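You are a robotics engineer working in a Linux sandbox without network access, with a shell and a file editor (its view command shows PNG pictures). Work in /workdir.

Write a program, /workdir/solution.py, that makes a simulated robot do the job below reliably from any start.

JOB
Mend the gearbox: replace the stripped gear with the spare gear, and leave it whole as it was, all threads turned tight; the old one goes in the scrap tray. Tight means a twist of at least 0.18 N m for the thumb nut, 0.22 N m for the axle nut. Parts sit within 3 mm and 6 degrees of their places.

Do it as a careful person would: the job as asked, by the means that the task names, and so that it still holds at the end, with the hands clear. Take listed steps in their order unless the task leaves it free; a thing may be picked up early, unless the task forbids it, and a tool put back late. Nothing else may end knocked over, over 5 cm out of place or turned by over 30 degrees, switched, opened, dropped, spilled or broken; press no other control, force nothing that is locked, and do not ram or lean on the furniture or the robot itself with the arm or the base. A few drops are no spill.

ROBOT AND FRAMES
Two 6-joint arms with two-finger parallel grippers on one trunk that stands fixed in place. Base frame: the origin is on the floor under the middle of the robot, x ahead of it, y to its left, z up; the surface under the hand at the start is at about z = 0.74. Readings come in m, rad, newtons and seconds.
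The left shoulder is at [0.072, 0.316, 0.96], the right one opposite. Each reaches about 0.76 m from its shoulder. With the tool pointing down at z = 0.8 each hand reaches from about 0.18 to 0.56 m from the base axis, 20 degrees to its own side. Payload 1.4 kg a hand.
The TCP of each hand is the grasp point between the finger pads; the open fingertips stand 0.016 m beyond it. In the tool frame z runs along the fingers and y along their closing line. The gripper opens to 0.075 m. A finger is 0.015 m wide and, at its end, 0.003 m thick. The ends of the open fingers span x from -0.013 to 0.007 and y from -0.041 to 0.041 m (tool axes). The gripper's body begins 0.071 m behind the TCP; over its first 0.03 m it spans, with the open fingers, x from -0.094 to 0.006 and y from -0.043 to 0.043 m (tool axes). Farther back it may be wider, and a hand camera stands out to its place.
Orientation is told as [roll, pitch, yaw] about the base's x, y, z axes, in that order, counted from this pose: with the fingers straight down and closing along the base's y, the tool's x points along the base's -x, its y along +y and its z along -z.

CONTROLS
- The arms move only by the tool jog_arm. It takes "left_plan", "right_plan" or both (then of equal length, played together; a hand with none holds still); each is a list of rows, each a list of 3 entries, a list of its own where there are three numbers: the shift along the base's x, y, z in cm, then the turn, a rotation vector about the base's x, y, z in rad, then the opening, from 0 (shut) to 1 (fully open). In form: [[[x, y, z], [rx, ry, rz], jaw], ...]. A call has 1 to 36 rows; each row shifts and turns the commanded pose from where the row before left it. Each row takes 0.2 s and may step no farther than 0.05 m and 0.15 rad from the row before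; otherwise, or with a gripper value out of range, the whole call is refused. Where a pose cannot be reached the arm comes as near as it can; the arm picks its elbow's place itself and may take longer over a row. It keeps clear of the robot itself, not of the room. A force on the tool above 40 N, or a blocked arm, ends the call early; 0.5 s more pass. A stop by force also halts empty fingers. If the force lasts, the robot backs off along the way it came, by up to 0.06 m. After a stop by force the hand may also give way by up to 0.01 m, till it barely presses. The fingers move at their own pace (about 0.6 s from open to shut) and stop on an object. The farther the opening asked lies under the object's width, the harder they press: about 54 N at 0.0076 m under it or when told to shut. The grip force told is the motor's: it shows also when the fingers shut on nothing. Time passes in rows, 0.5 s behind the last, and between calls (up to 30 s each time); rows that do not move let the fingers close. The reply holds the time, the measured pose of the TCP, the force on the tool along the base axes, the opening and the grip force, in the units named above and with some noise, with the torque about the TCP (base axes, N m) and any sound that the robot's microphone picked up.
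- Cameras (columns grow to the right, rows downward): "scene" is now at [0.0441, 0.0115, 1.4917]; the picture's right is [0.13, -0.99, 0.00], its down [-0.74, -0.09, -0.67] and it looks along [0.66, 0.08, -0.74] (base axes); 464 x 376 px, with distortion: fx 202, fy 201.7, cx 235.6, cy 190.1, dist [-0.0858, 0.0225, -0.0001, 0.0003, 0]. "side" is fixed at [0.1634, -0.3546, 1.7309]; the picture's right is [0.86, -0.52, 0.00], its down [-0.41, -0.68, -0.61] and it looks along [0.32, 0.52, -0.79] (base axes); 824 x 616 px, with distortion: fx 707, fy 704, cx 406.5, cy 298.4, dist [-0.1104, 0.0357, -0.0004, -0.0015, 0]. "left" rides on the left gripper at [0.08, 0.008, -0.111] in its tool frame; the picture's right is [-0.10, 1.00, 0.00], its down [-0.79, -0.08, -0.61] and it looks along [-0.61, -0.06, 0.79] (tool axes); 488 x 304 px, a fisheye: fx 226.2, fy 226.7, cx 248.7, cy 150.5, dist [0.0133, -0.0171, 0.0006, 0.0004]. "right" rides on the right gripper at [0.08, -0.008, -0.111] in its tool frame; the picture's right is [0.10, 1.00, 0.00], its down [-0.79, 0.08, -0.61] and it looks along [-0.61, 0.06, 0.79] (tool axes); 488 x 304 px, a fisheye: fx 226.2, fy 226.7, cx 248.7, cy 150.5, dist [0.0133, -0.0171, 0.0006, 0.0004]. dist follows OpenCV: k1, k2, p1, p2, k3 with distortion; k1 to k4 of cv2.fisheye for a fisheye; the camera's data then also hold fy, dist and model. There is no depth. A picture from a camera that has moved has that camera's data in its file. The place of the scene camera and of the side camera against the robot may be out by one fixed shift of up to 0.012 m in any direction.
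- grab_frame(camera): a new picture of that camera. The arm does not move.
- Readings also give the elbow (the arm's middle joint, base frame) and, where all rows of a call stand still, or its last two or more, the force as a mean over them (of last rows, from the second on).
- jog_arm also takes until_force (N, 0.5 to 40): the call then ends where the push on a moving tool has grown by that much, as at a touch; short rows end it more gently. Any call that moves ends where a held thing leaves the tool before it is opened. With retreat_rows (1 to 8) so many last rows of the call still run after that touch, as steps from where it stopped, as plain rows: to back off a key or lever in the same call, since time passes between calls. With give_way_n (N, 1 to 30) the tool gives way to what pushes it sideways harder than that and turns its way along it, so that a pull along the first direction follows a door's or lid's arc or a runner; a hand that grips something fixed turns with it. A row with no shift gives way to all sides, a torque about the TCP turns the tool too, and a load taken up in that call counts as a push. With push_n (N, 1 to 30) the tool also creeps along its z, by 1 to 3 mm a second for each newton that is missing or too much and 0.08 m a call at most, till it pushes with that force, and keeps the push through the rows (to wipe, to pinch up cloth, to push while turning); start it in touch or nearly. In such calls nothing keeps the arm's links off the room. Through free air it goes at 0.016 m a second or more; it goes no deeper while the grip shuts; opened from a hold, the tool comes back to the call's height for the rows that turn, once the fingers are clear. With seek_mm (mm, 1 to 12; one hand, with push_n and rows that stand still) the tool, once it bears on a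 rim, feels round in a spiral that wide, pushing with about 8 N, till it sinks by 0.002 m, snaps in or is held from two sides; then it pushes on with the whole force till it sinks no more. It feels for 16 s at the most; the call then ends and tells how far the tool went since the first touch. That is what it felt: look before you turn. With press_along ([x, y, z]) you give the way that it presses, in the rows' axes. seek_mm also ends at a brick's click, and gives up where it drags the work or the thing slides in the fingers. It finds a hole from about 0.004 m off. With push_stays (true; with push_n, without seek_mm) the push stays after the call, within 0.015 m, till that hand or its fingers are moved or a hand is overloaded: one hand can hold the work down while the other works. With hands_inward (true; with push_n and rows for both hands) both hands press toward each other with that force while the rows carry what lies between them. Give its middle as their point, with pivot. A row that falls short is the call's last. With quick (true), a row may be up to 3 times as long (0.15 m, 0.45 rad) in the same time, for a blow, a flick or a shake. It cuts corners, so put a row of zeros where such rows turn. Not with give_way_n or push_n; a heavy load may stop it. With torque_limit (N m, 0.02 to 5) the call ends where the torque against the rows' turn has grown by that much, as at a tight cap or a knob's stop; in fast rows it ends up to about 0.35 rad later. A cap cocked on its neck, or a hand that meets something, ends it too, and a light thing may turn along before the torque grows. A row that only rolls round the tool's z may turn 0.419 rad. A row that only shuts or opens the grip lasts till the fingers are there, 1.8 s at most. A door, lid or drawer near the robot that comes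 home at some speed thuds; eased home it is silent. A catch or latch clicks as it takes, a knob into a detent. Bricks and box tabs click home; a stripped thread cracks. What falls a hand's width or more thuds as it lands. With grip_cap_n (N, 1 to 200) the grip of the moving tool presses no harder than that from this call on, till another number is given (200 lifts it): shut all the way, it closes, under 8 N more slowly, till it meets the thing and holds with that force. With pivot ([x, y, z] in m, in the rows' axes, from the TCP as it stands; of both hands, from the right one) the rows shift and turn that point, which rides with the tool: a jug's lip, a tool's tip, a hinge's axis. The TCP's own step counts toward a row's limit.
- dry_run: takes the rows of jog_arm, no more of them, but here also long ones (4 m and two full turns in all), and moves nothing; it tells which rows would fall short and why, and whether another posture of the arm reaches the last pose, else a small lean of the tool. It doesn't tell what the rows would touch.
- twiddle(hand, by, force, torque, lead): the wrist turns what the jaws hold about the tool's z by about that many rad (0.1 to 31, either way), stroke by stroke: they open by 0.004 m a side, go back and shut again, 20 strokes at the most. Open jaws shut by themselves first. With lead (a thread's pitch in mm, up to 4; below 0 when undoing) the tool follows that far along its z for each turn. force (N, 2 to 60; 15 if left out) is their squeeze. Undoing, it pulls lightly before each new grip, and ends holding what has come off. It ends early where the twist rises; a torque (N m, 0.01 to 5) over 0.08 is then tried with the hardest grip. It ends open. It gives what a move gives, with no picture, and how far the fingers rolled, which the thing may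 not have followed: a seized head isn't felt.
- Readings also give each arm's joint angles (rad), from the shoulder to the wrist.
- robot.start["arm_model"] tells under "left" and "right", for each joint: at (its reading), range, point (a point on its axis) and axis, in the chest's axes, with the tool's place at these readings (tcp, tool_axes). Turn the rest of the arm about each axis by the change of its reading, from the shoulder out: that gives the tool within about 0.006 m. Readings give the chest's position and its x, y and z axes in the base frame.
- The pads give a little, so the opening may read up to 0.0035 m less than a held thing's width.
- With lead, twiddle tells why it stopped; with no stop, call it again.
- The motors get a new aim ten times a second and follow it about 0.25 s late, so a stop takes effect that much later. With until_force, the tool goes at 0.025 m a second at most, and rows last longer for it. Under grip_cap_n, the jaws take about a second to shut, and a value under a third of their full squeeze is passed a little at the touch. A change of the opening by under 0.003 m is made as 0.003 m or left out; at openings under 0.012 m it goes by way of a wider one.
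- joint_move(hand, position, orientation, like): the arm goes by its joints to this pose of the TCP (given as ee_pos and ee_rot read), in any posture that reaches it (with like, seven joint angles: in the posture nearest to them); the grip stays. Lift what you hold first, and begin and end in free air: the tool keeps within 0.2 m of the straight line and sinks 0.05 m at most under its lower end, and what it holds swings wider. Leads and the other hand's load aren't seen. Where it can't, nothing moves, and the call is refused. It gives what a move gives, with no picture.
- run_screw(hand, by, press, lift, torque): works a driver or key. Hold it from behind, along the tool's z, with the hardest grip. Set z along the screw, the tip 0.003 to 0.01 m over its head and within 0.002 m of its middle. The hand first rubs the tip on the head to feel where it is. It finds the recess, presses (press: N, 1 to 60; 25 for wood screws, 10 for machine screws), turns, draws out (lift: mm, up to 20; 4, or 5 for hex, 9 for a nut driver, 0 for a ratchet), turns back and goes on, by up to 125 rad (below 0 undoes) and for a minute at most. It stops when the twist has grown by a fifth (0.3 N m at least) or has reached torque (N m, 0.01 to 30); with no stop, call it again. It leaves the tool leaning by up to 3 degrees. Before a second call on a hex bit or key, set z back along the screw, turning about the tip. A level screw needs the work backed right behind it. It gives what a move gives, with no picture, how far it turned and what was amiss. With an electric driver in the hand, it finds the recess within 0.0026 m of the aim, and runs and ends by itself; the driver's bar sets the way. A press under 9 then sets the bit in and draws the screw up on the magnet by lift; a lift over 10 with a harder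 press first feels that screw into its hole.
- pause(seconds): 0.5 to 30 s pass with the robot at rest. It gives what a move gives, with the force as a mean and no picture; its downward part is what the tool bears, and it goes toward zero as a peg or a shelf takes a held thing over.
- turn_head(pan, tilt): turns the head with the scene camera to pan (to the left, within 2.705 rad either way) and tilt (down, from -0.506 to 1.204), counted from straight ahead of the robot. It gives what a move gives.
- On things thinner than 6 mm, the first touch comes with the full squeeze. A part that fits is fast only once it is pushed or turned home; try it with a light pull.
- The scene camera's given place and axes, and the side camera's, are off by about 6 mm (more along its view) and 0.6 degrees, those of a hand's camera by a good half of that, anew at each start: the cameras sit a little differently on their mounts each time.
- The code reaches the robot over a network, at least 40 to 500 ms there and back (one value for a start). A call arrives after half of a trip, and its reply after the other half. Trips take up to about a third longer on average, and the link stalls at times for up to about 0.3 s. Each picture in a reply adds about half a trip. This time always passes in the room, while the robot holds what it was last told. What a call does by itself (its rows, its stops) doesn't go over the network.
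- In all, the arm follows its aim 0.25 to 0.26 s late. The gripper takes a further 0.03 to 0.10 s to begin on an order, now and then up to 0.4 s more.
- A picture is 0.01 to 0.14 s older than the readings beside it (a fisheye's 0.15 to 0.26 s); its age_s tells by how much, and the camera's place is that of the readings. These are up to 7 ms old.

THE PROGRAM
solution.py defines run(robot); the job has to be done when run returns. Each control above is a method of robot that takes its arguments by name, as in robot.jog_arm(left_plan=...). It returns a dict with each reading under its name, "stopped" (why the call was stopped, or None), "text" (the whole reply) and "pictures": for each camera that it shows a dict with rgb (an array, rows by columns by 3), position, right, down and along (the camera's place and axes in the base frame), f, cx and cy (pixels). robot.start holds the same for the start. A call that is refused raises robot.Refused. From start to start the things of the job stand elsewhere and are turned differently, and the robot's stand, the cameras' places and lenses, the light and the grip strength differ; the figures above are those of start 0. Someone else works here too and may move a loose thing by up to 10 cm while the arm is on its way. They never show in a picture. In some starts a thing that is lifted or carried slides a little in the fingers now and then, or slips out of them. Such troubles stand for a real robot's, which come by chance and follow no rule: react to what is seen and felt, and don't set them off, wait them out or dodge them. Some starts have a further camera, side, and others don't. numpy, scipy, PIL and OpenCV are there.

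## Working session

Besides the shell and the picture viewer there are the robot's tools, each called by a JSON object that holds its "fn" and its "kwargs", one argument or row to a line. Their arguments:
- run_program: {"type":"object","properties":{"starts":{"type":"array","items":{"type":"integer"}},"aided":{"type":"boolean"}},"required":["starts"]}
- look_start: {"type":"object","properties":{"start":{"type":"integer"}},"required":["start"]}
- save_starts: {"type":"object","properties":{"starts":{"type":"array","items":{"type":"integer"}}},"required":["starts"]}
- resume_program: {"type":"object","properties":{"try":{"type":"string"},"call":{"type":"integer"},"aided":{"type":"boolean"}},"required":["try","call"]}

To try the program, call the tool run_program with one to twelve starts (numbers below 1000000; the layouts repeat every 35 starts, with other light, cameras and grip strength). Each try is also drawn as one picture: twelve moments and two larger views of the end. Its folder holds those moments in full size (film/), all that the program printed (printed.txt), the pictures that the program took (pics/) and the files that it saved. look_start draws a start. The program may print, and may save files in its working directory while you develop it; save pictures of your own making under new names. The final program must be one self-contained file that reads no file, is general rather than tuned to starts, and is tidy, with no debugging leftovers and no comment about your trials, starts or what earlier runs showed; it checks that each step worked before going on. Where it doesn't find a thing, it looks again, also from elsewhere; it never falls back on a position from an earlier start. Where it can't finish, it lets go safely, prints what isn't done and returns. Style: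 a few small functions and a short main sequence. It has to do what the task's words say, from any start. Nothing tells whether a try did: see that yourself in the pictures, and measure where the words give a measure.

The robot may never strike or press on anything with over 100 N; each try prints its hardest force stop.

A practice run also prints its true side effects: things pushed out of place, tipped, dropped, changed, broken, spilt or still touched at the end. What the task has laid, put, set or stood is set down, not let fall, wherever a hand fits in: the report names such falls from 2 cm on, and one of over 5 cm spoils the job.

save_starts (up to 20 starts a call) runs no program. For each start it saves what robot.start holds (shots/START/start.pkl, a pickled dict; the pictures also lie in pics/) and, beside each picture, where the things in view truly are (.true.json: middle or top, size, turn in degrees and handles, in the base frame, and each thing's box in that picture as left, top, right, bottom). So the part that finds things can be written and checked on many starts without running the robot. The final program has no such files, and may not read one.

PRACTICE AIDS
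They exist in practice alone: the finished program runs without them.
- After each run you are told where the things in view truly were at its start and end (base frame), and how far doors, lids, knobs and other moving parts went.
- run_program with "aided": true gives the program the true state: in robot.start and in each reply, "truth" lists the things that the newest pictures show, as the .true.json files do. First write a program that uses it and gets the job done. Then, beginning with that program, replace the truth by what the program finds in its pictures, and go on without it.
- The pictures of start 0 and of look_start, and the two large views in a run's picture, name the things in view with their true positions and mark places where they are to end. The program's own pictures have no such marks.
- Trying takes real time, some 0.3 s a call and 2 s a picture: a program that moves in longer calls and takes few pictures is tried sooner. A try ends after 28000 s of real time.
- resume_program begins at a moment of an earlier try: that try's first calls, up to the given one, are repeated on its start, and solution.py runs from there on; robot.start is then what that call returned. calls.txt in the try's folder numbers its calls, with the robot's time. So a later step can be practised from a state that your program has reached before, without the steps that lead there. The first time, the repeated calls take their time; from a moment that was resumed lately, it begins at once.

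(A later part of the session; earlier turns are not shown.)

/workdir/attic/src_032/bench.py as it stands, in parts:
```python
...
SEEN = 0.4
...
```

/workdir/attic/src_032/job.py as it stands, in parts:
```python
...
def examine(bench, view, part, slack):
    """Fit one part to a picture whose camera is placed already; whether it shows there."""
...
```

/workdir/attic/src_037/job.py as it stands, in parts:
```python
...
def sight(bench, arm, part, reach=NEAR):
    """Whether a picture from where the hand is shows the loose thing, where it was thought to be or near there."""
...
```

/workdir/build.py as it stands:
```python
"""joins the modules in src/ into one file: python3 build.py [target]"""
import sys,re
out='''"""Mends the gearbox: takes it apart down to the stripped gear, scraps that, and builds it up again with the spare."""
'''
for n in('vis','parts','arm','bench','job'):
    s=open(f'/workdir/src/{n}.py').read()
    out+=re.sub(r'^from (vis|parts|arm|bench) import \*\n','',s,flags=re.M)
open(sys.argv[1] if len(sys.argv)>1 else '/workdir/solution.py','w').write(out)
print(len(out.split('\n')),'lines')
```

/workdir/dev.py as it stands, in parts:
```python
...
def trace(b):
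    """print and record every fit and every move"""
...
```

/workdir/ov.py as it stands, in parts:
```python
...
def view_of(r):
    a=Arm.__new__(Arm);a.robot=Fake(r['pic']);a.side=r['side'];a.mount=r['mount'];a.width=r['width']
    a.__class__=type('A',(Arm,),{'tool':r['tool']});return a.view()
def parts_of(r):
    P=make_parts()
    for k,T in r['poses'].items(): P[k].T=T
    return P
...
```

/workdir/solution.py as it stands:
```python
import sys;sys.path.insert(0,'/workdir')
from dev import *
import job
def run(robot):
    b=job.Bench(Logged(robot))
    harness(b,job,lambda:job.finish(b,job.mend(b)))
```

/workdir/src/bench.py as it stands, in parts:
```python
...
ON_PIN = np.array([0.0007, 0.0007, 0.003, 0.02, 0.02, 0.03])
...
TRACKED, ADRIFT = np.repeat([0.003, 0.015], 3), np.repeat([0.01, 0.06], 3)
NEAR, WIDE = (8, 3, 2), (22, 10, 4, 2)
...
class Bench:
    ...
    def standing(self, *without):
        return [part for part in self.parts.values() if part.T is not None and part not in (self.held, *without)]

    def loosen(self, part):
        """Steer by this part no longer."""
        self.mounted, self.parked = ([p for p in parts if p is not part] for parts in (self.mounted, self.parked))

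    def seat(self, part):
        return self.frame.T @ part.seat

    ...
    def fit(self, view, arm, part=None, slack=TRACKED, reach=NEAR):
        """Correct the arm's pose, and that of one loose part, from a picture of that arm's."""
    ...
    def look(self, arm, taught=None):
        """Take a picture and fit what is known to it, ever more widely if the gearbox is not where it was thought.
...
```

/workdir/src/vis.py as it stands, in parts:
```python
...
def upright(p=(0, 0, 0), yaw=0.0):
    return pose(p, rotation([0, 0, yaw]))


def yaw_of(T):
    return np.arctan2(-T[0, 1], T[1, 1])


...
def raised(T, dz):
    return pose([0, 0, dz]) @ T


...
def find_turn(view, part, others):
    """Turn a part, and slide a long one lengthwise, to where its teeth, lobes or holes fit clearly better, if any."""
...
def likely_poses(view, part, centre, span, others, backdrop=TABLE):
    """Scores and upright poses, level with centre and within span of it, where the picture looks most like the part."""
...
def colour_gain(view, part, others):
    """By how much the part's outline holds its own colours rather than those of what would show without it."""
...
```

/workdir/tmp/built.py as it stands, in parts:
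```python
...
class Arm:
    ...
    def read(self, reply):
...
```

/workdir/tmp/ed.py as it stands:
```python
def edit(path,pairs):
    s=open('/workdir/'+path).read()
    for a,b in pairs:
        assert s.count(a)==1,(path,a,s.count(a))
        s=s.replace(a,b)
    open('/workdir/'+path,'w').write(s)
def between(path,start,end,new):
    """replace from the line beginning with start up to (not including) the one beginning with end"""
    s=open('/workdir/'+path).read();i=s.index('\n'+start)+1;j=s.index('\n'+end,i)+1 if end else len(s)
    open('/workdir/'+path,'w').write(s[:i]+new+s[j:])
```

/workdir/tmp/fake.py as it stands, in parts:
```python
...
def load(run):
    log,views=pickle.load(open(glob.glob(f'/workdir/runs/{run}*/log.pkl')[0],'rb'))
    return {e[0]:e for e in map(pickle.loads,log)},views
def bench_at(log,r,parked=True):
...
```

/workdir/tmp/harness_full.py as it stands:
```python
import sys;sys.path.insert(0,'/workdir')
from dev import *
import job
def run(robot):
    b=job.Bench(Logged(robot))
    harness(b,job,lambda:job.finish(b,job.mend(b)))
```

```bash
cd /workdir/tmp && python3 - <<'EOF'
from ed import *
between('src/job.py','def sight','# ---------------------------------------------------------------- taking from','''def sight(bench, arm, part, reach=NEAR):
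    """Whether a picture from where the hand is shows the loose thing, where it was thought to be or near there.

    If its edges show well nowhere, faint ones will do where its colour bears them out."""
    view, guess, others = bench.look(arm), part.T, bench.standing(part)
    error, slack = arm.error, TRACKED if arm is bench.left else ADRIFT
    near_by = [] if part.upset else likely_poses(view, part, guess[:3, 3], 0.12, others)
    guesses = [guess] + [T if part.is_long else upright(T[:3, 3], yaw_of(guess)) for _, T in near_by]
    for allowance, part.T in product((0, 0.14), guesses):
        arm.error = error
        bench.fit(view, arm, part, slack, reach)
        find_turn(view, part, others)
        arm.error = error
        bench.fit(view, arm, part, slack, reach)
        if part.shown > 15 and part.found > SEEN - allowance * (part.upset or colour_gain(view, part, others) > 0.75):
            return True
    arm.error, part.T = error, guess
    return False


''')
EOF
cat > tpin.py <<'EOF'
from fake import *
import ov,re,time,collections
D=collections.defaultdict(list);cpu=[]
for d in sorted(g for r in sys.argv[1:] for g in glob.glob(f'/workdir/runs/{r}_start*')):
    run=d.split('/')[-1];log,views=load(run);L=open(d+'/trace.txt').read().split('\n');name=None
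    for i,l in enumerate(L):
        if l.startswith(('>> put_on','>> put_aside','>> scrap')): name=l.split(' ',2)[2]
        if l.startswith('<< height_on_pin'):
            n=int(L[i-1].split()[0]);r=[v for v in views if v['n']==n][-1];was=l.split()[2]
            P=ov.parts_of(r);part=P[name];V=ov.view_of(r);seat=P['frame'].T@part.seat
            if part.T is not None and not part.is_long: seat=upright(seat[:3,3],yaw_of(part.T))
            c=time.process_time()
            ok=examine(V,part,[raised(seat,h) for h in np.arange(0,part.clear-part.seat[2,3],.005)],[p for p in P.values() if p.T is not None and p is not part],ON_PIN)
            cpu.append(time.process_time()-c);h=(part.T-seat)[2,3]*1e3
            if (was=='None')==ok or ok and abs(h-float(was)*1e3)>.7: print(run,n,name,'was',was[:8],'now',ok,'%.1f %.2f'%(h,part.found))
            if ok: D[name].append((part.found,h))
for k,v in D.items(): v=np.array(v);print(k,len(v),'found min',np.sort(v[:,0])[:4].round(2)*100,'height',np.sort(v[:,1])[[0,len(v)//2,-3,-2,-1]])
print('cpu',np.mean(cpu),max(cpu))
EOF
python3 tpin.py 034 040; python3 - <<'EOF'
from fake import *
import job
log,views=load('040_start151')
for n in(440,455,469,482):
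    r=[v for v in views if v['n']==n][-1];b,arm=bench_at(log,r);p=b.parts['stripped gear'];p.T=upright([.3394,.0414,.74],np.radians(-79));b.loosen(p)
    print(n,job.sight(b,arm,p),p.T[:2,3]*1e3,'%.2f'%p.found)
EOF
```

```text
034_start131 1299 axle nut was None now True 0.7 0.49
spare gear 24 found min [52. 56. 56. 58.] height [-0.8 -0.3  0.   0.1  0.3]
output gear 24 found min [55. 58. 59. 60.] height [0.6 1.4 1.7 1.8 2. ]
bridge 23 found min [66. 69. 70. 70.] height [-0.7  0.7  1.1  1.1  1.2]
far thumb nut 23 found min [58. 60. 61. 63.] height [-0.3  0.4  0.6  0.8  0.9]
near thumb nut 23 found min [66. 66. 66. 68.] height [-0.6  1.   1.5  1.6  1.8]
wheel 23 found min [75. 76. 76. 77.] height [0.  0.4 0.7 0.8 0.9]
spacer 23 found min [60. 61. 62. 63.] height [-1.1 -0.4  0.3  0.6  0.8]
axle nut 24 found min [49. 60. 60. 62.] height [-0.4  0.6  0.9  0.9  1.1]
cpu 0.6206526255520832 2.538603963000014
440 True [340.3  43.4] 0.28
455 True [340.2  43.5] 0.37
469 True [340.   43.6] 0.39
482 True [339.4  43.2] 0.34
```

```bash
cd /workdir && python3 build.py tmp/check.py >/dev/null && python3 tmp/lint.py; mkdir -p attic/src_041 && cp src/*.py attic/src_041/; cp tmp/harness_full.py solution.py
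```

```text
1894 lines
```

{"fn": "run_program", "kwargs": {
  "starts": [156,157,158,159,160,161,162,163,164,165,166,167],
  "aided": true
}}

```text
start 156: the program ran to its end; ended at 2829 s after 1070 calls; force stops 0; side effects: none; picture: runs/041_start156/film.png
truly, at the start (base frame, m): spare gear middle [0.516, -0.016, 0.754], turned 25.0 degrees; output gear middle [0.507, 0.3, 0.827], turned -90.0 degrees; drive wheel middle [0.507, 0.3, 0.854], turned -90.0 degrees; bearing bridge middle [0.507, 0.267, 0.809], turned -90.0 degrees; spacer middle [0.507, 0.3, 0.877], turned -90.0 degrees; thumb nut middle [0.507, 0.187, 0.821], turned -90.0 degrees; axle nut middle [0.507, 0.3, 0.891], turned -90.0 degrees; stripped gear middle [0.507, 0.257, 0.786], turned -90.0 degrees; scrap tray top [0.539, -0.163, 0.744], turned -122.0 degrees; scrap tray middle [0.539, -0.163, 0.754], turned -122.0 degrees
truly, at the end (base frame, m): spare gear middle [0.507, 0.257, 0.786], turned 17.0 degrees; output gear middle [0.507, 0.3, 0.827], turned -90.0 degrees; drive wheel middle [0.507, 0.3, 0.854], turned -91.0 degrees; bearing bridge middle [0.507, 0.267, 0.809], turned -90.0 degrees; spacer middle [0.508, 0.3, 0.877], turned -120.0 degrees; thumb nut middle [0.507, 0.187, 0.821], turned 166.0 degrees; axle nut middle [0.507, 0.3, 0.891], turned 16.0 degrees; stripped gear middle [0.529, -0.158, 0.758], turned -122.0 degrees; scrap tray top [0.539, -0.163, 0.744], turned -122.0 degrees; scrap tray middle [0.539, -0.163, 0.754], turned -122.0 degrees
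Trouble: the near thumb nut left the fingers.

start 157: the program ran to its end; ended at 2544 s after 1002 calls; force stops 0; side effects: none; picture: runs/041_start157/film.png
truly, at the start (base frame, m): spare gear middle [0.339, 0.182, 0.754], turned -68.0 degrees; output gear middle [0.457, 0.25, 0.827], turned -90.0 degrees; drive wheel middle [0.457, 0.25, 0.854], turned -90.0 degrees; bearing bridge middle [0.457, 0.217, 0.809], turned -90.0 degrees; spacer middle [0.457, 0.25, 0.877], turned -90.0 degrees; thumb nut middle [0.457, 0.298, 0.821], turned -90.0 degrees; thumb nut middle [0.457, 0.137, 0.821], turned -90.0 degrees; axle nut middle [0.457, 0.25, 0.891], turned -90.0 degrees; stripped gear middle [0.457, 0.207, 0.786], turned -90.0 degrees; scrap tray top [0.557, -0.217, 0.744], turned -91.0 degrees; scrap tray middle [0.557, -0.217, 0.754], turned -91.0 degrees; leaflet middle [0.78, 0.182, 0.873], turned -99.0 degrees
truly, at the end (base frame, m): spare gear middle [0.457, 0.207, 0.786], turned -126.0 degrees; output gear middle [0.457, 0.25, 0.827], turned -150.0 degrees; drive wheel middle [0.457, 0.25, 0.854], turned -90.0 degrees; bearing bridge middle [0.456, 0.218, 0.809], turned -90.0 degrees; spacer middle [0.456, 0.25, 0.877], turned -121.0 degrees; thumb nut middle [0.457, 0.298, 0.821], turned -79.0 degrees; thumb nut middle [0.457, 0.137, 0.821], turned 13.0 degrees; axle nut middle [0.457, 0.25, 0.891], turned -59.0 degrees; stripped gear middle [0.554, -0.211, 0.758], turned 162.0 degrees; scrap tray top [0.557, -0.217, 0.744], turned -91.0 degrees; scrap tray middle [0.557, -0.217, 0.754], turned -91.0 degrees
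Trouble: the far thumb nut left the fingers.

start 158: the program ran to its end; ended at 2676 s after 1206 calls; force stops 0; side effects: none; picture: runs/041_start158/film.png
truly, at the start (base frame, m): spare gear middle [0.595, 0.124, 0.754], turned 154.0 degrees; output gear middle [0.507, 0.35, 0.827], turned -90.0 degrees; drive wheel middle [0.507, 0.35, 0.854], turned -90.0 degrees; bearing bridge middle [0.507, 0.317, 0.809], turned -90.0 degrees; spacer middle [0.507, 0.35, 0.877], turned -90.0 degrees; thumb nut middle [0.507, 0.237, 0.821], turned -90.0 degrees; axle nut middle [0.507, 0.35, 0.891], turned -90.0 degrees; stripped gear middle [0.507, 0.307, 0.786], turned -90.0 degrees; scrap tray top [0.689, -0.165, 0.744], turned -105.0 degrees; scrap tray middle [0.689, -0.165, 0.754], turned -105.0 degrees
truly, at the end (base frame, m): spare gear middle [0.507, 0.307, 0.786], turned 54.0 degrees; output gear middle [0.507, 0.35, 0.827], turned -90.0 degrees; drive wheel middle [0.507, 0.35, 0.854], turned -90.0 degrees; bearing bridge middle [0.507, 0.317, 0.809], turned -90.0 degrees; spacer middle [0.507, 0.35, 0.877], turned -90.0 degrees; thumb nut middle [0.507, 0.237, 0.821], turned -70.0 degrees; axle nut middle [0.507, 0.35, 0.891], turned 36.0 degrees; stripped gear middle [0.69, -0.162, 0.758], turned -30.0 degrees; scrap tray top [0.689, -0.165, 0.744], turned -105.0 degrees
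Trouble: the axle nut left the fingers.
Trouble: the far thumb nut left the fingers.

start 159: the program ran to its end; ended at 2564 s after 935 calls; force stops 0; side effects: none; picture: runs/041_start159/film.png
truly, at the start (base frame, m): spare gear middle [0.539, 0.047, 0.754], turned -142.0 degrees; output gear middle [0.457, 0.3, 0.827], turned -90.0 degrees; drive wheel middle [0.457, 0.3, 0.854], turned -90.0 degrees; bearing bridge middle [0.457, 0.267, 0.809], turned -90.0 degrees; spacer middle [0.457, 0.3, 0.877], turned -90.0 degrees; thumb nut middle [0.457, 0.348, 0.821], turned -90.0 degrees; thumb nut middle [0.457, 0.187, 0.821], turned -90.0 degrees; axle nut middle [0.457, 0.3, 0.891], turned -90.0 degrees; stripped gear middle [0.457, 0.257, 0.786], turned -90.0 degrees; scrap tray top [0.491, -0.196, 0.744], turned -66.0 degrees; scrap tray middle [0.491, -0.196, 0.754], turned -66.0 degrees; leaflet middle [0.788, 0.234, 0.873], turned -90.0 degrees
truly, at the end (base frame, m): spare gear middle [0.457, 0.257, 0.786], turned 162.0 degrees; output gear middle [0.457, 0.3, 0.827], turned -90.0 degrees; drive wheel middle [0.457, 0.3, 0.854], turned -150.0 degrees; bearing bridge middle [0.458, 0.268, 0.809], turned -90.0 degrees; spacer middle [0.457, 0.3, 0.877], turned -90.0 degrees; thumb nut middle [0.457, 0.187, 0.821], turned 99.0 degrees; axle nut middle [0.457, 0.3, 0.891], turned -50.0 degrees; stripped gear middle [0.495, -0.198, 0.758], turned -137.0 degrees; scrap tray top [0.491, -0.196, 0.744], turned -66.0 degrees; scrap tray middle [0.491, -0.196, 0.754], turned -66.0 degrees

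start 160: the program ran to its end; ended at 2524 s after 1027 calls; force stops 0; side effects: none; picture: runs/041_start160/film.png
truly, at the start (base frame, m): spare gear middle [0.4, 0.271, 0.754], turned -35.0 degrees; output gear middle [0.507, 0.3, 0.827], turned -90.0 degrees; drive wheel middle [0.507, 0.3, 0.854], turned -90.0 degrees; bearing bridge middle [0.507, 0.267, 0.809], turned -90.0 degrees; spacer middle [0.507, 0.3, 0.877], turned -90.0 degrees; thumb nut middle [0.507, 0.187, 0.821], turned -90.0 degrees; axle nut middle [0.507, 0.3, 0.891], turned -90.0 degrees; stripped gear middle [0.507, 0.257, 0.786], turned -90.0 degrees; scrap tray top [0.652, -0.146, 0.744], turned -122.0 degrees; scrap tray middle [0.652, -0.146, 0.754], turned -122.0 degrees; leaflet middle [0.827, 0.182, 0.873], turned -83.0 degrees
truly, at the end (base frame, m): spare gear middle [0.507, 0.257, 0.786], turned -55.0 degrees; output gear middle [0.507, 0.3, 0.827], turned -90.0 degrees; drive wheel middle [0.507, 0.3, 0.854], turned -90.0 degrees; bearing bridge middle [0.506, 0.267, 0.809], turned -90.0 degrees; spacer middle [0.508, 0.3, 0.877], turned -61.0 degrees; thumb nut middle [0.507, 0.187, 0.821], turned 102.0 degrees; axle nut middle [0.507, 0.3, 0.891], turned 14.0 degrees; stripped gear middle [0.654, -0.149, 0.758], turned -16.0 degrees; scrap tray top [0.652, -0.146, 0.744], turned -122.0 degrees; scrap tray middle [0.652, -0.146, 0.754], turned -122.0 degrees
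Trouble: the bridge left the fingers.

start 161: the program ran to its end; ended at 2858 s after 1241 calls; force stops 0; side effects: none; picture: runs/041_start161/film.png
truly, at the start (base frame, m): spare gear middle [0.631, 0.232, 0.754], turned 122.0 degrees; output gear middle [0.457, 0.35, 0.827], turned -90.0 degrees; drive wheel middle [0.457, 0.35, 0.854], turned -90.0 degrees; bearing bridge middle [0.457, 0.317, 0.809], turned -90.0 degrees; spacer middle [0.457, 0.35, 0.877], turned -90.0 degrees; thumb nut middle [0.457, 0.398, 0.821], turned -90.0 degrees; thumb nut middle [0.457, 0.237, 0.821], turned -90.0 degrees; axle nut middle [0.457, 0.35, 0.891], turned -90.0 degrees; stripped gear middle [0.457, 0.307, 0.786], turned -90.0 degrees; scrap tray top [0.607, 0.019, 0.744], turned -154.0 degrees; scrap tray middle [0.607, 0.019, 0.754], turned -154.0 degrees
truly, at the end (base frame, m): spare gear middle [0.457, 0.307, 0.786], turned 54.0 degrees; output gear middle [0.457, 0.35, 0.827], turned -150.0 degrees; drive wheel middle [0.457, 0.35, 0.854], turned -90.0 degrees; bearing bridge middle [0.458, 0.318, 0.809], turned -90.0 degrees; spacer middle [0.457, 0.351, 0.877], turned -136.0 degrees; thumb nut middle [0.457, 0.398, 0.821], turned -76.0 degrees; thumb nut middle [0.457, 0.237, 0.821], turned -5.0 degrees; axle nut middle [0.457, 0.35, 0.891], turned 18.0 degrees; stripped gear middle [0.617, 0.018, 0.758], turned -26.0 degrees; scrap tray top [0.607, 0.019, 0.744], turned -154.0 degrees
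Trouble: the stripped gear is not in the tray.
Trouble: the fingers missed the near thumb nut.

start 162: the program ran to its end; ended at 2454 s after 998 calls; force stops 0; side effects: none; picture: runs/041_start162/film.png
truly, at the start (base frame, m): spare gear middle [0.628, 0.185, 0.754], turned 32.0 degrees; output gear middle [0.507, 0.3, 0.827], turned -90.0 degrees; drive wheel middle [0.507, 0.3, 0.854], turned -90.0 degrees; bearing bridge middle [0.507, 0.267, 0.809], turned -90.0 degrees; spacer middle [0.507, 0.3, 0.877], turned -90.0 degrees; thumb nut middle [0.507, 0.187, 0.821], turned -90.0 degrees; axle nut middle [0.507, 0.3, 0.891], turned -90.0 degrees; stripped gear middle [0.507, 0.257, 0.786], turned -90.0 degrees; scrap tray top [0.615, -0.064, 0.744], turned -5.0 degrees; scrap tray middle [0.615, -0.064, 0.754], turned -5.0 degrees
truly, at the end (base frame, m): spare gear middle [0.507, 0.257, 0.786], turned -55.0 degrees; output gear middle [0.507, 0.3, 0.827], turned -90.0 degrees; drive wheel middle [0.507, 0.3, 0.854], turned -90.0 degrees; bearing bridge middle [0.507, 0.268, 0.809], turned -90.0 degrees; spacer middle [0.507, 0.3, 0.877], turned -105.0 degrees; thumb nut middle [0.507, 0.187, 0.821], turned -74.0 degrees; axle nut middle [0.507, 0.3, 0.891], turned 19.0 degrees; stripped gear middle [0.612, -0.062, 0.758], turned -48.0 degrees; scrap tray top [0.615, -0.064, 0.744], turned -5.0 degrees

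start 163: the program ran to its end; ended at 2481 s after 1064 calls; force stops 0; side effects: none; picture: runs/041_start163/film.png
truly, at the start (base frame, m): spare gear middle [0.619, 0.079, 0.754], turned 50.0 degrees; output gear middle [0.507, 0.25, 0.827], turned -90.0 degrees; drive wheel middle [0.507, 0.25, 0.854], turned -90.0 degrees; bearing bridge middle [0.507, 0.217, 0.809], turned -90.0 degrees; spacer middle [0.507, 0.25, 0.877], turned -90.0 degrees; thumb nut middle [0.507, 0.298, 0.821], turned -90.0 degrees; thumb nut middle [0.507, 0.137, 0.821], turned -90.0 degrees; axle nut middle [0.507, 0.25, 0.891], turned -90.0 degrees; stripped gear middle [0.507, 0.207, 0.786], turned -90.0 degrees; scrap tray top [0.605, -0.082, 0.744], turned 47.0 degrees; scrap tray middle [0.605, -0.082, 0.754], turned 47.0 degrees
truly, at the end (base frame, m): spare gear middle [0.507, 0.207, 0.786], turned 90.0 degrees; output gear middle [0.507, 0.25, 0.827], turned -90.0 degrees; drive wheel middle [0.508, 0.25, 0.854], turned -90.0 degrees; bearing bridge middle [0.507, 0.217, 0.809], turned -90.0 degrees; spacer middle [0.507, 0.25, 0.877], turned -119.0 degrees; thumb nut middle [0.507, 0.137, 0.821], turned 10.0 degrees; axle nut middle [0.507, 0.25, 0.891], turned 148.0 degrees; stripped gear middle [0.611, -0.082, 0.758], turned -169.0 degrees; scrap tray top [0.605, -0.082, 0.744], turned 47.0 degrees

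start 164: the program ran to its end; ended at 2566 s after 1068 calls; force stops 0; side effects: none; picture: runs/041_start164/film.png
truly, at the start (base frame, m): spare gear middle [0.582, 0.112, 0.754], turned -63.0 degrees; output gear middle [0.507, 0.25, 0.827], turned -90.0 degrees; drive wheel middle [0.507, 0.25, 0.854], turned -90.0 degrees; bearing bridge middle [0.507, 0.217, 0.809], turned -90.0 degrees; spacer middle [0.507, 0.25, 0.877], turned -90.0 degrees; thumb nut middle [0.507, 0.298, 0.821], turned -90.0 degrees; thumb nut middle [0.507, 0.137, 0.821], turned -90.0 degrees; axle nut middle [0.507, 0.25, 0.891], turned -90.0 degrees; stripped gear middle [0.507, 0.207, 0.786], turned -90.0 degrees; scrap tray top [0.52, -0.306, 0.744], turned -84.0 degrees; scrap tray middle [0.52, -0.306, 0.754], turned -84.0 degrees
truly, at the end (base frame, m): spare gear middle [0.507, 0.207, 0.786], turned -18.0 degrees; output gear middle [0.507, 0.25, 0.827], turned -90.0 degrees; drive wheel middle [0.507, 0.25, 0.854], turned -90.0 degrees; bearing bridge middle [0.506, 0.218, 0.809], turned -90.0 degrees; spacer middle [0.507, 0.25, 0.877], turned -31.0 degrees; thumb nut middle [0.507, 0.137, 0.821], turned 8.0 degrees; axle nut middle [0.507, 0.25, 0.891], turned -133.0 degrees; stripped gear middle [0.523, -0.304, 0.758], turned -79.0 degrees; scrap tray top [0.52, -0.306, 0.744], turned -84.0 degrees; scrap tray middle [0.52, -0.306, 0.754], turned -84.0 degrees

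start 165: the program ran to its end; ended at 2502 s after 949 calls; force stops 0; side effects: none; picture: runs/041_start165/film.png
truly, at the start (base frame, m): spare gear middle [0.546, 0.277, 0.754], turned -91.0 degrees; output gear middle [0.457, 0.35, 0.827], turned -90.0 degrees; drive wheel middle [0.457, 0.35, 0.854], turned -90.0 degrees; bearing bridge middle [0.457, 0.317, 0.809], turned -90.0 degrees; spacer middle [0.457, 0.35, 0.877], turned -90.0 degrees; thumb nut middle [0.457, 0.398, 0.821], turned -90.0 degrees; thumb nut middle [0.457, 0.237, 0.821], turned -90.0 degrees; axle nut middle [0.457, 0.35, 0.891], turned -90.0 degrees; stripped gear middle [0.457, 0.307, 0.786], turned -90.0 degrees; scrap tray top [0.483, -0.12, 0.744], turned -109.0 degrees; scrap tray middle [0.483, -0.12, 0.754], turned -109.0 degrees
truly, at the end (base frame, m): spare gear middle [0.457, 0.307, 0.786], turned -55.0 degrees; output gear middle [0.457, 0.35, 0.827], turned -90.0 degrees; drive wheel middle [0.457, 0.349, 0.854], turned -90.0 degrees; bearing bridge middle [0.457, 0.317, 0.809], turned -90.0 degrees; spacer middle [0.458, 0.35, 0.877], turned -91.0 degrees; thumb nut middle [0.457, 0.398, 0.821], turned -78.0 degrees; thumb nut middle [0.457, 0.237, 0.821], turned -87.0 degrees; axle nut middle [0.457, 0.35, 0.891], turned -128.0 degrees; stripped gear middle [0.476, -0.11, 0.758], turned -74.0 degrees; scrap tray top [0.483, -0.12, 0.744], turned -109.0 degrees; scrap tray middle [0.483, -0.12, 0.754], turned -109.0 degrees

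start 166: the program ran to its end; ended at 3754 s after 1859 calls; force stops 0; side effects: drive nut0 on the floor; picture: runs/041_start166/film.png
truly, at the start (base frame, m): spare gear middle [0.617, 0.124, 0.754], turned 61.0 degrees; output gear middle [0.507, 0.25, 0.827], turned -90.0 degrees; drive wheel middle [0.507, 0.25, 0.854], turned -90.0 degrees; bearing bridge middle [0.507, 0.217, 0.809], turned -90.0 degrees; spacer middle [0.507, 0.25, 0.877], turned -90.0 degrees; thumb nut middle [0.507, 0.298, 0.821], turned -90.0 degrees; thumb nut middle [0.507, 0.137, 0.821], turned -90.0 degrees; axle nut middle [0.507, 0.25, 0.891], turned -90.0 degrees; stripped gear middle [0.507, 0.207, 0.786], turned -90.0 degrees; scrap tray top [0.722, -0.186, 0.744], turned -76.0 degrees; scrap tray middle [0.722, -0.186, 0.754], turned -76.0 degrees; leaflet middle [0.828, 0.192, 0.873], turned -99.0 degrees
truly, at the end (base frame, m): spare gear middle [0.507, 0.207, 0.786], turned -19.0 degrees; output gear middle [0.507, 0.25, 0.827], turned -90.0 degrees; drive wheel middle [0.482, 0.423, 0.758], turned 15.0 degrees; bearing bridge middle [0.507, 0.218, 0.809], turned -90.0 degrees; spacer middle [0.379, 0.461, 0.744], turned 178.0 degrees; thumb nut middle [-0.018, 0.383, 0.007], turned 88.0 degrees; thumb nut middle [0.319, 0.164, 0.747], turned -87.0 degrees; axle nut middle [0.381, 0.166, 0.749], turned 148.0 degrees; stripped gear middle [0.713, -0.189, 0.758], turned -151.0 degrees; scrap tray top [0.722, -0.186, 0.744], turned -76.0 degrees
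Trouble: the far thumb nut left the fingers.
For now, the far thumb nut is nowhere to be had.
For now, the far thumb nut is nowhere to be had.
For now, the far thumb nut is nowhere to be had.
Trouble: the far thumb nut is nowhere to be had.
Trouble: the far thumb nut is nowhere to be had.
Trouble: the far thumb nut is nowhere to be had.
Trouble: the far thumb nut is nowhere to be had.
Trouble: the far thumb nut is nowhere to be had.
Trouble: the far thumb nut is nowhere to be had.
Not done: the far thumb nut is not in its place.
Not done: the near thumb nut is not in its place.
Not done: the wheel is not in its place.
Not done: the spacer is not in its place.
Not done: the axle nut is not in its place.

start 167: the program ran to its end; ended at 2778 s after 1186 calls; force stops 0; side effects: none; picture: runs/041_start167/film.png
truly, at the start (base frame, m): spare gear middle [0.369, 0.21, 0.754], turned -133.0 degrees; output gear middle [0.507, 0.25, 0.827], turned -90.0 degrees; drive wheel middle [0.507, 0.25, 0.854], turned -90.0 degrees; bearing bridge middle [0.507, 0.217, 0.809], turned -90.0 degrees; spacer middle [0.507, 0.25, 0.877], turned -90.0 degrees; thumb nut middle [0.507, 0.298, 0.821], turned -90.0 degrees; thumb nut middle [0.507, 0.137, 0.821], turned -90.0 degrees; axle nut middle [0.507, 0.25, 0.891], turned -90.0 degrees; stripped gear middle [0.507, 0.207, 0.786], turned -90.0 degrees; scrap tray top [0.56, -0.273, 0.744], turned -85.0 degrees; scrap tray middle [0.56, -0.273, 0.754], turned -85.0 degrees; leaflet middle [0.803, 0.115, 0.873], turned -77.0 degrees
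truly, at the end (base frame, m): spare gear middle [0.507, 0.207, 0.786], turned -162.0 degrees; output gear middle [0.507, 0.25, 0.827], turned -90.0 degrees; drive wheel middle [0.507, 0.25, 0.854], turned -90.0 degrees; bearing bridge middle [0.507, 0.217, 0.809], turned -90.0 degrees; spacer middle [0.507, 0.25, 0.877], turned -103.0 degrees; thumb nut middle [0.507, 0.137, 0.821], turned 70.0 degrees; axle nut middle [0.507, 0.25, 0.891], turned 35.0 degrees; stripped gear middle [0.564, -0.273, 0.758], turned -120.0 degrees; scrap tray top [0.56, -0.273, 0.744], turned -85.0 degrees; scrap tray middle [0.56, -0.273, 0.754], turned -85.0 degrees
Trouble: the stripped gear is not in the tray.
Trouble: the stripped gear is nowhere to be had.
```

```bash
cd /workdir; n=$(grep -n "far thumb nut left" runs/041_start166/trace.txt | cut -d: -f1); sed -n $((n-14)),$((n+14))p runs/041_start166/trace.txt | cut -c1-250
```

```text
370  pull False rise 1.9 [ -0.7   0.8 -12.9]
373 t974  fit l err [ 10.8  -6.4  -3.8  19.   60.2 -16.8] box 0.72   
374 t976  nudge [ 2.4 -0.1]  tcp [-1.7 48.  97.1] yaw 40
375  stroke yaw 109 rise -1.3 h 6.0 nut [ 1.4 -0.7 15.8] F [0.4 0.6 1.6] Mz -0.06 w 25.4  [(827.0, -100.0)]
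376  pull False rise 3.1 [ -1.6  -0.3 -13.3]
379 t987  fit l err [ 10.3  -6.5  -1.9  18.8  56.  -15.9] box 0.73   
380 t989  move l  tcp [-0.5 46.9 99.5] yaw 39 miss [ 0.2  0.1 -0.6] F [ 1.5 -0.1 -0.4] w 41.3 
381  stroke yaw 109 rise -1.2 h 6.2 nut [ 1.6 -0.7 18.1] F [-2.   0.7  0.5] Mz -0.03 w 25.9  [(828.0, -30.0)]
382  pull True rise 12.5 [ 1.   0.3 -2.7]
>> lift_off
383 t997  move l  off [  -3.     1.1   19.1   18.9   19.3 1221.5] miss [ 0.4  0.5 -0.3] F [-2.7  0.1 -1.6] w 25.9 
>> park
<< free_spot [299.7 299.9 740. ] up [  0.  -0. 100.] yaw 18 
390 t1002  move l  tcp [ -2.6  47.3 121. ] yaw 110 miss [-0.8 -0.3 -2.5] F [-1.2  0.1 -0.2] w 0.0 heard: thud
Trouble: the far thumb nut left the fingers.
>> free_hands
392 t1004  grip 40 w 40.0  tcp [ -2.5  47.5 121. ] yaw 110 
>> put_aside far thumb nut
394 t1011  move l  tcp [-40.2 -41.1 197.9] yaw -0 miss [-0.2 -1.1 -2.1] F [ 3.4 -1.   1.5] w 75.1 
396 t1012  fit l err [ 11.1  -3.7  -2.7  18.1  54.1 -19.2] box 0.74   
<< height_on_pin None 
>> fetch far thumb nut
>> stray_poses far thumb nut
>> inspect far thumb nut
397 t1015  move l  tcp [-10.9  44.5 189.6] yaw 39 miss [-1.7  0.7  0.3] F [-4.8 -0.5 -0.9] w 75.1 
398 t1017  move l  tcp [ -8.6  42.7 183.1] yaw 39 miss [ 0.6 -1.1  0.2] F [4.8 0.8 1.1] w 75.1 
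400 t1018  fit l err [  9.7  -7.8  -2.4  16.4  53.8 -22.1] box 0.72   
401 t1020  move l  tcp [-11.2  38.4 189.3] yaw 39 miss [-0.9  0.1 -0. ] F [-3.9 -0.2 -1.2] w 75.1 
402 t1025  move l  tcp [ -8.1  54.  170.6] yaw -41 miss [ 1.   0.2 -0.7] F [4.3 0.6 0.8] w 75.1 
```

```bash
cd /workdir && cat > tmp/slips.py <<'EOF'
import glob,re,sys
for f in sorted(glob.glob('/workdir/runs/0[234]*_start*/trace.txt')):
    L=open(f).read().split('\n')
    for i,l in enumerate(L):
        if l.startswith('Trouble') and 'left the fingers' in l:
            step=[x for x in L[:i] if x.startswith(('>> put_on','>> put_aside','>> scrap'))][-1:]
            mv=[x for x in L[:i] if ' move ' in x][-2:]
            nxt=[x for x in L[i:] if x.startswith('<< inspect True') or x.startswith('<< height_on_pin 0')][:1]
            print(f.split('/')[-2],step and step[0][3:],'|',' -> '.join(re.sub(r' miss.*','',re.sub(r'^\d+ ','',x)).replace('  move l ','') for x in mv),'|',nxt and re.sub(r'.*array','',nxt[0])[:50])
EOF
python3 tmp/slips.py | cut -c1-240
```

```text
029_start44 put_aside spacer | t354 off [ 0.7 -0.7 39.6 -2.8  0.7 -0.1] -> t358 tcp [-82.8  86.7 143.3] yaw 50 | []
029_start74 put_aside output gear | t1003 tcp [-0.4 -0.7 92. ] yaw 91 -> t1009 tcp [ -0.4   1.  160.6] yaw 91 | << height_on_pin 0.0013845437357060675 
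030_start46 [] | t347 tcp [ -9.6   0.1 154.7] yaw 90 -> t355 tcp [ -9.6  -1.8 191.7] yaw 90 | []
033_start111 put_on wheel | t1925 tcp [  2.4 170.6  41.8] yaw 73 -> t1929 tcp [  4.9 170.8  69.5] yaw 73 | ([424., 460., 758.]), 73.0, 0)]
033_start115 put_on near thumb nut | t1651 tcp [   1.4 -191.5   19.9] yaw -19 -> t1655 tcp [   0.8 -189.6   42.8] yaw -19 | ([466., 156., 747.]), -5.0, 0)]
033_start117 put_aside wheel | t350 tcp [  1.1  -0.1 136.7] yaw -90 -> t357 tcp [  2.8  -0.7 203.4] yaw -90 | << height_on_pin 0.00015924629428198944 cpu 1.2
033_start117 put_aside bridge | t1023 tcp [  1.2 -33.9  80.8] yaw -90 -> t1030 tcp [  2.5 -33.  125. ] yaw -90 | << height_on_pin 0.0015148021526020239 
033_start117 put_on near thumb nut | t2068 at [298.7 182.7 766.5] -> t2073 tcp [ -58.8 -114.7  112.1] yaw 47 | ([411., 144., 747.]), -25.0, 0)]
034_start120 put_on wheel | t2198 at [440.3 419.2 761.8] -> t2202 tcp [-11.5 148.6 144.3] yaw 1 | ([446., 408., 758.]), 6.0, 0)]
034_start127 put_on bridge | t1406 off [  1.1   0.1  55.3  -3.2 -28.1  -2.7] -> t1410 tcp [  1.8 -34.6 149.1] yaw -91 | ([480., 282., 804.]), -148.0, 10)]
034_start131 scrap stripped gear | t1067 off [  6.9  -1.8 134.8 -10.4 -48.   -3.2] -> t1071 tcp [ -83.3 -167.1   78.3] yaw -60 | ([370.,  66., 754.]), -98.0, 0)]
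040_start145 put_on wheel | t2443 at [440.7 519.4 763.5] -> t2447 tcp [-14.1 170.7  92.5] yaw 1 | ([448., 508., 758.]), 2.0, 0)]
040_start149 put_on wheel | t2434 at [479.4 319.2 781.7] -> t2440 tcp [-12.9  98.5 192.8] yaw -38 | ([488., 304., 758.]), -21.0, 0)]
041_start156 put_aside near thumb nut | t681 at [420.  280.  779.1] -> t686 tcp [-88.7 -21.9  34.4] yaw 83 | ([410., 255., 747.]), -159.0, 0)]
041_start157 put_aside far thumb nut | t753 tcp [-0.8 47.  97.3] yaw 41 -> t990 tcp [  0.6  48.9 115.5] yaw 111 | << height_on_pin 0.005880194399767391 
041_start158 put_aside axle nut | t270 off [   -4.2    -3.3    28.7    -2.7    -3.4 -2438.7] -> t277 tcp [-124.5 -127.3   65.6] yaw -11 | ([404., 228., 749.]), -135.0, 0)]
041_start158 put_aside far thumb nut | t986 off [  -5.4   -0.1   23.3   23.5   20.5 1305.2] -> t989 tcp [-82.   52.   95.6] yaw 91 | ([479., 158., 747.]), -171.0, 0)]
041_start160 put_aside bridge | t1036 tcp [  0.3 -32.   81.9] yaw -90 -> t1042 tcp [  4.2 -33.1 152.7] yaw -90 | << height_on_pin 0.0002556531369274362 
041_start166 put_aside far thumb nut | t997 off [  -3.     1.1   19.1   18.9   19.3 1221.5] -> t1002 tcp [ -2.6  47.3 121. ] yaw 110 | << height_on_pin 0.0018369622164624566 cpu 1.2
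```

```bash
cd /workdir; ls; wc -l src/*.py
```

```text
__pycache__
attic
build.py
dev.py
list.txt
mont.py
mounts.pkl
old
old2
ov.py
pics
rows.py
runs
seg.sh
shots
solution.py
src
start0
summ.py
tmp
tools_list.py
tools_list2.py
  267 src/arm.py
  216 src/bench.py
  807 src/job.py
   98 src/parts.py
  508 src/vis.py
 1896 total
```

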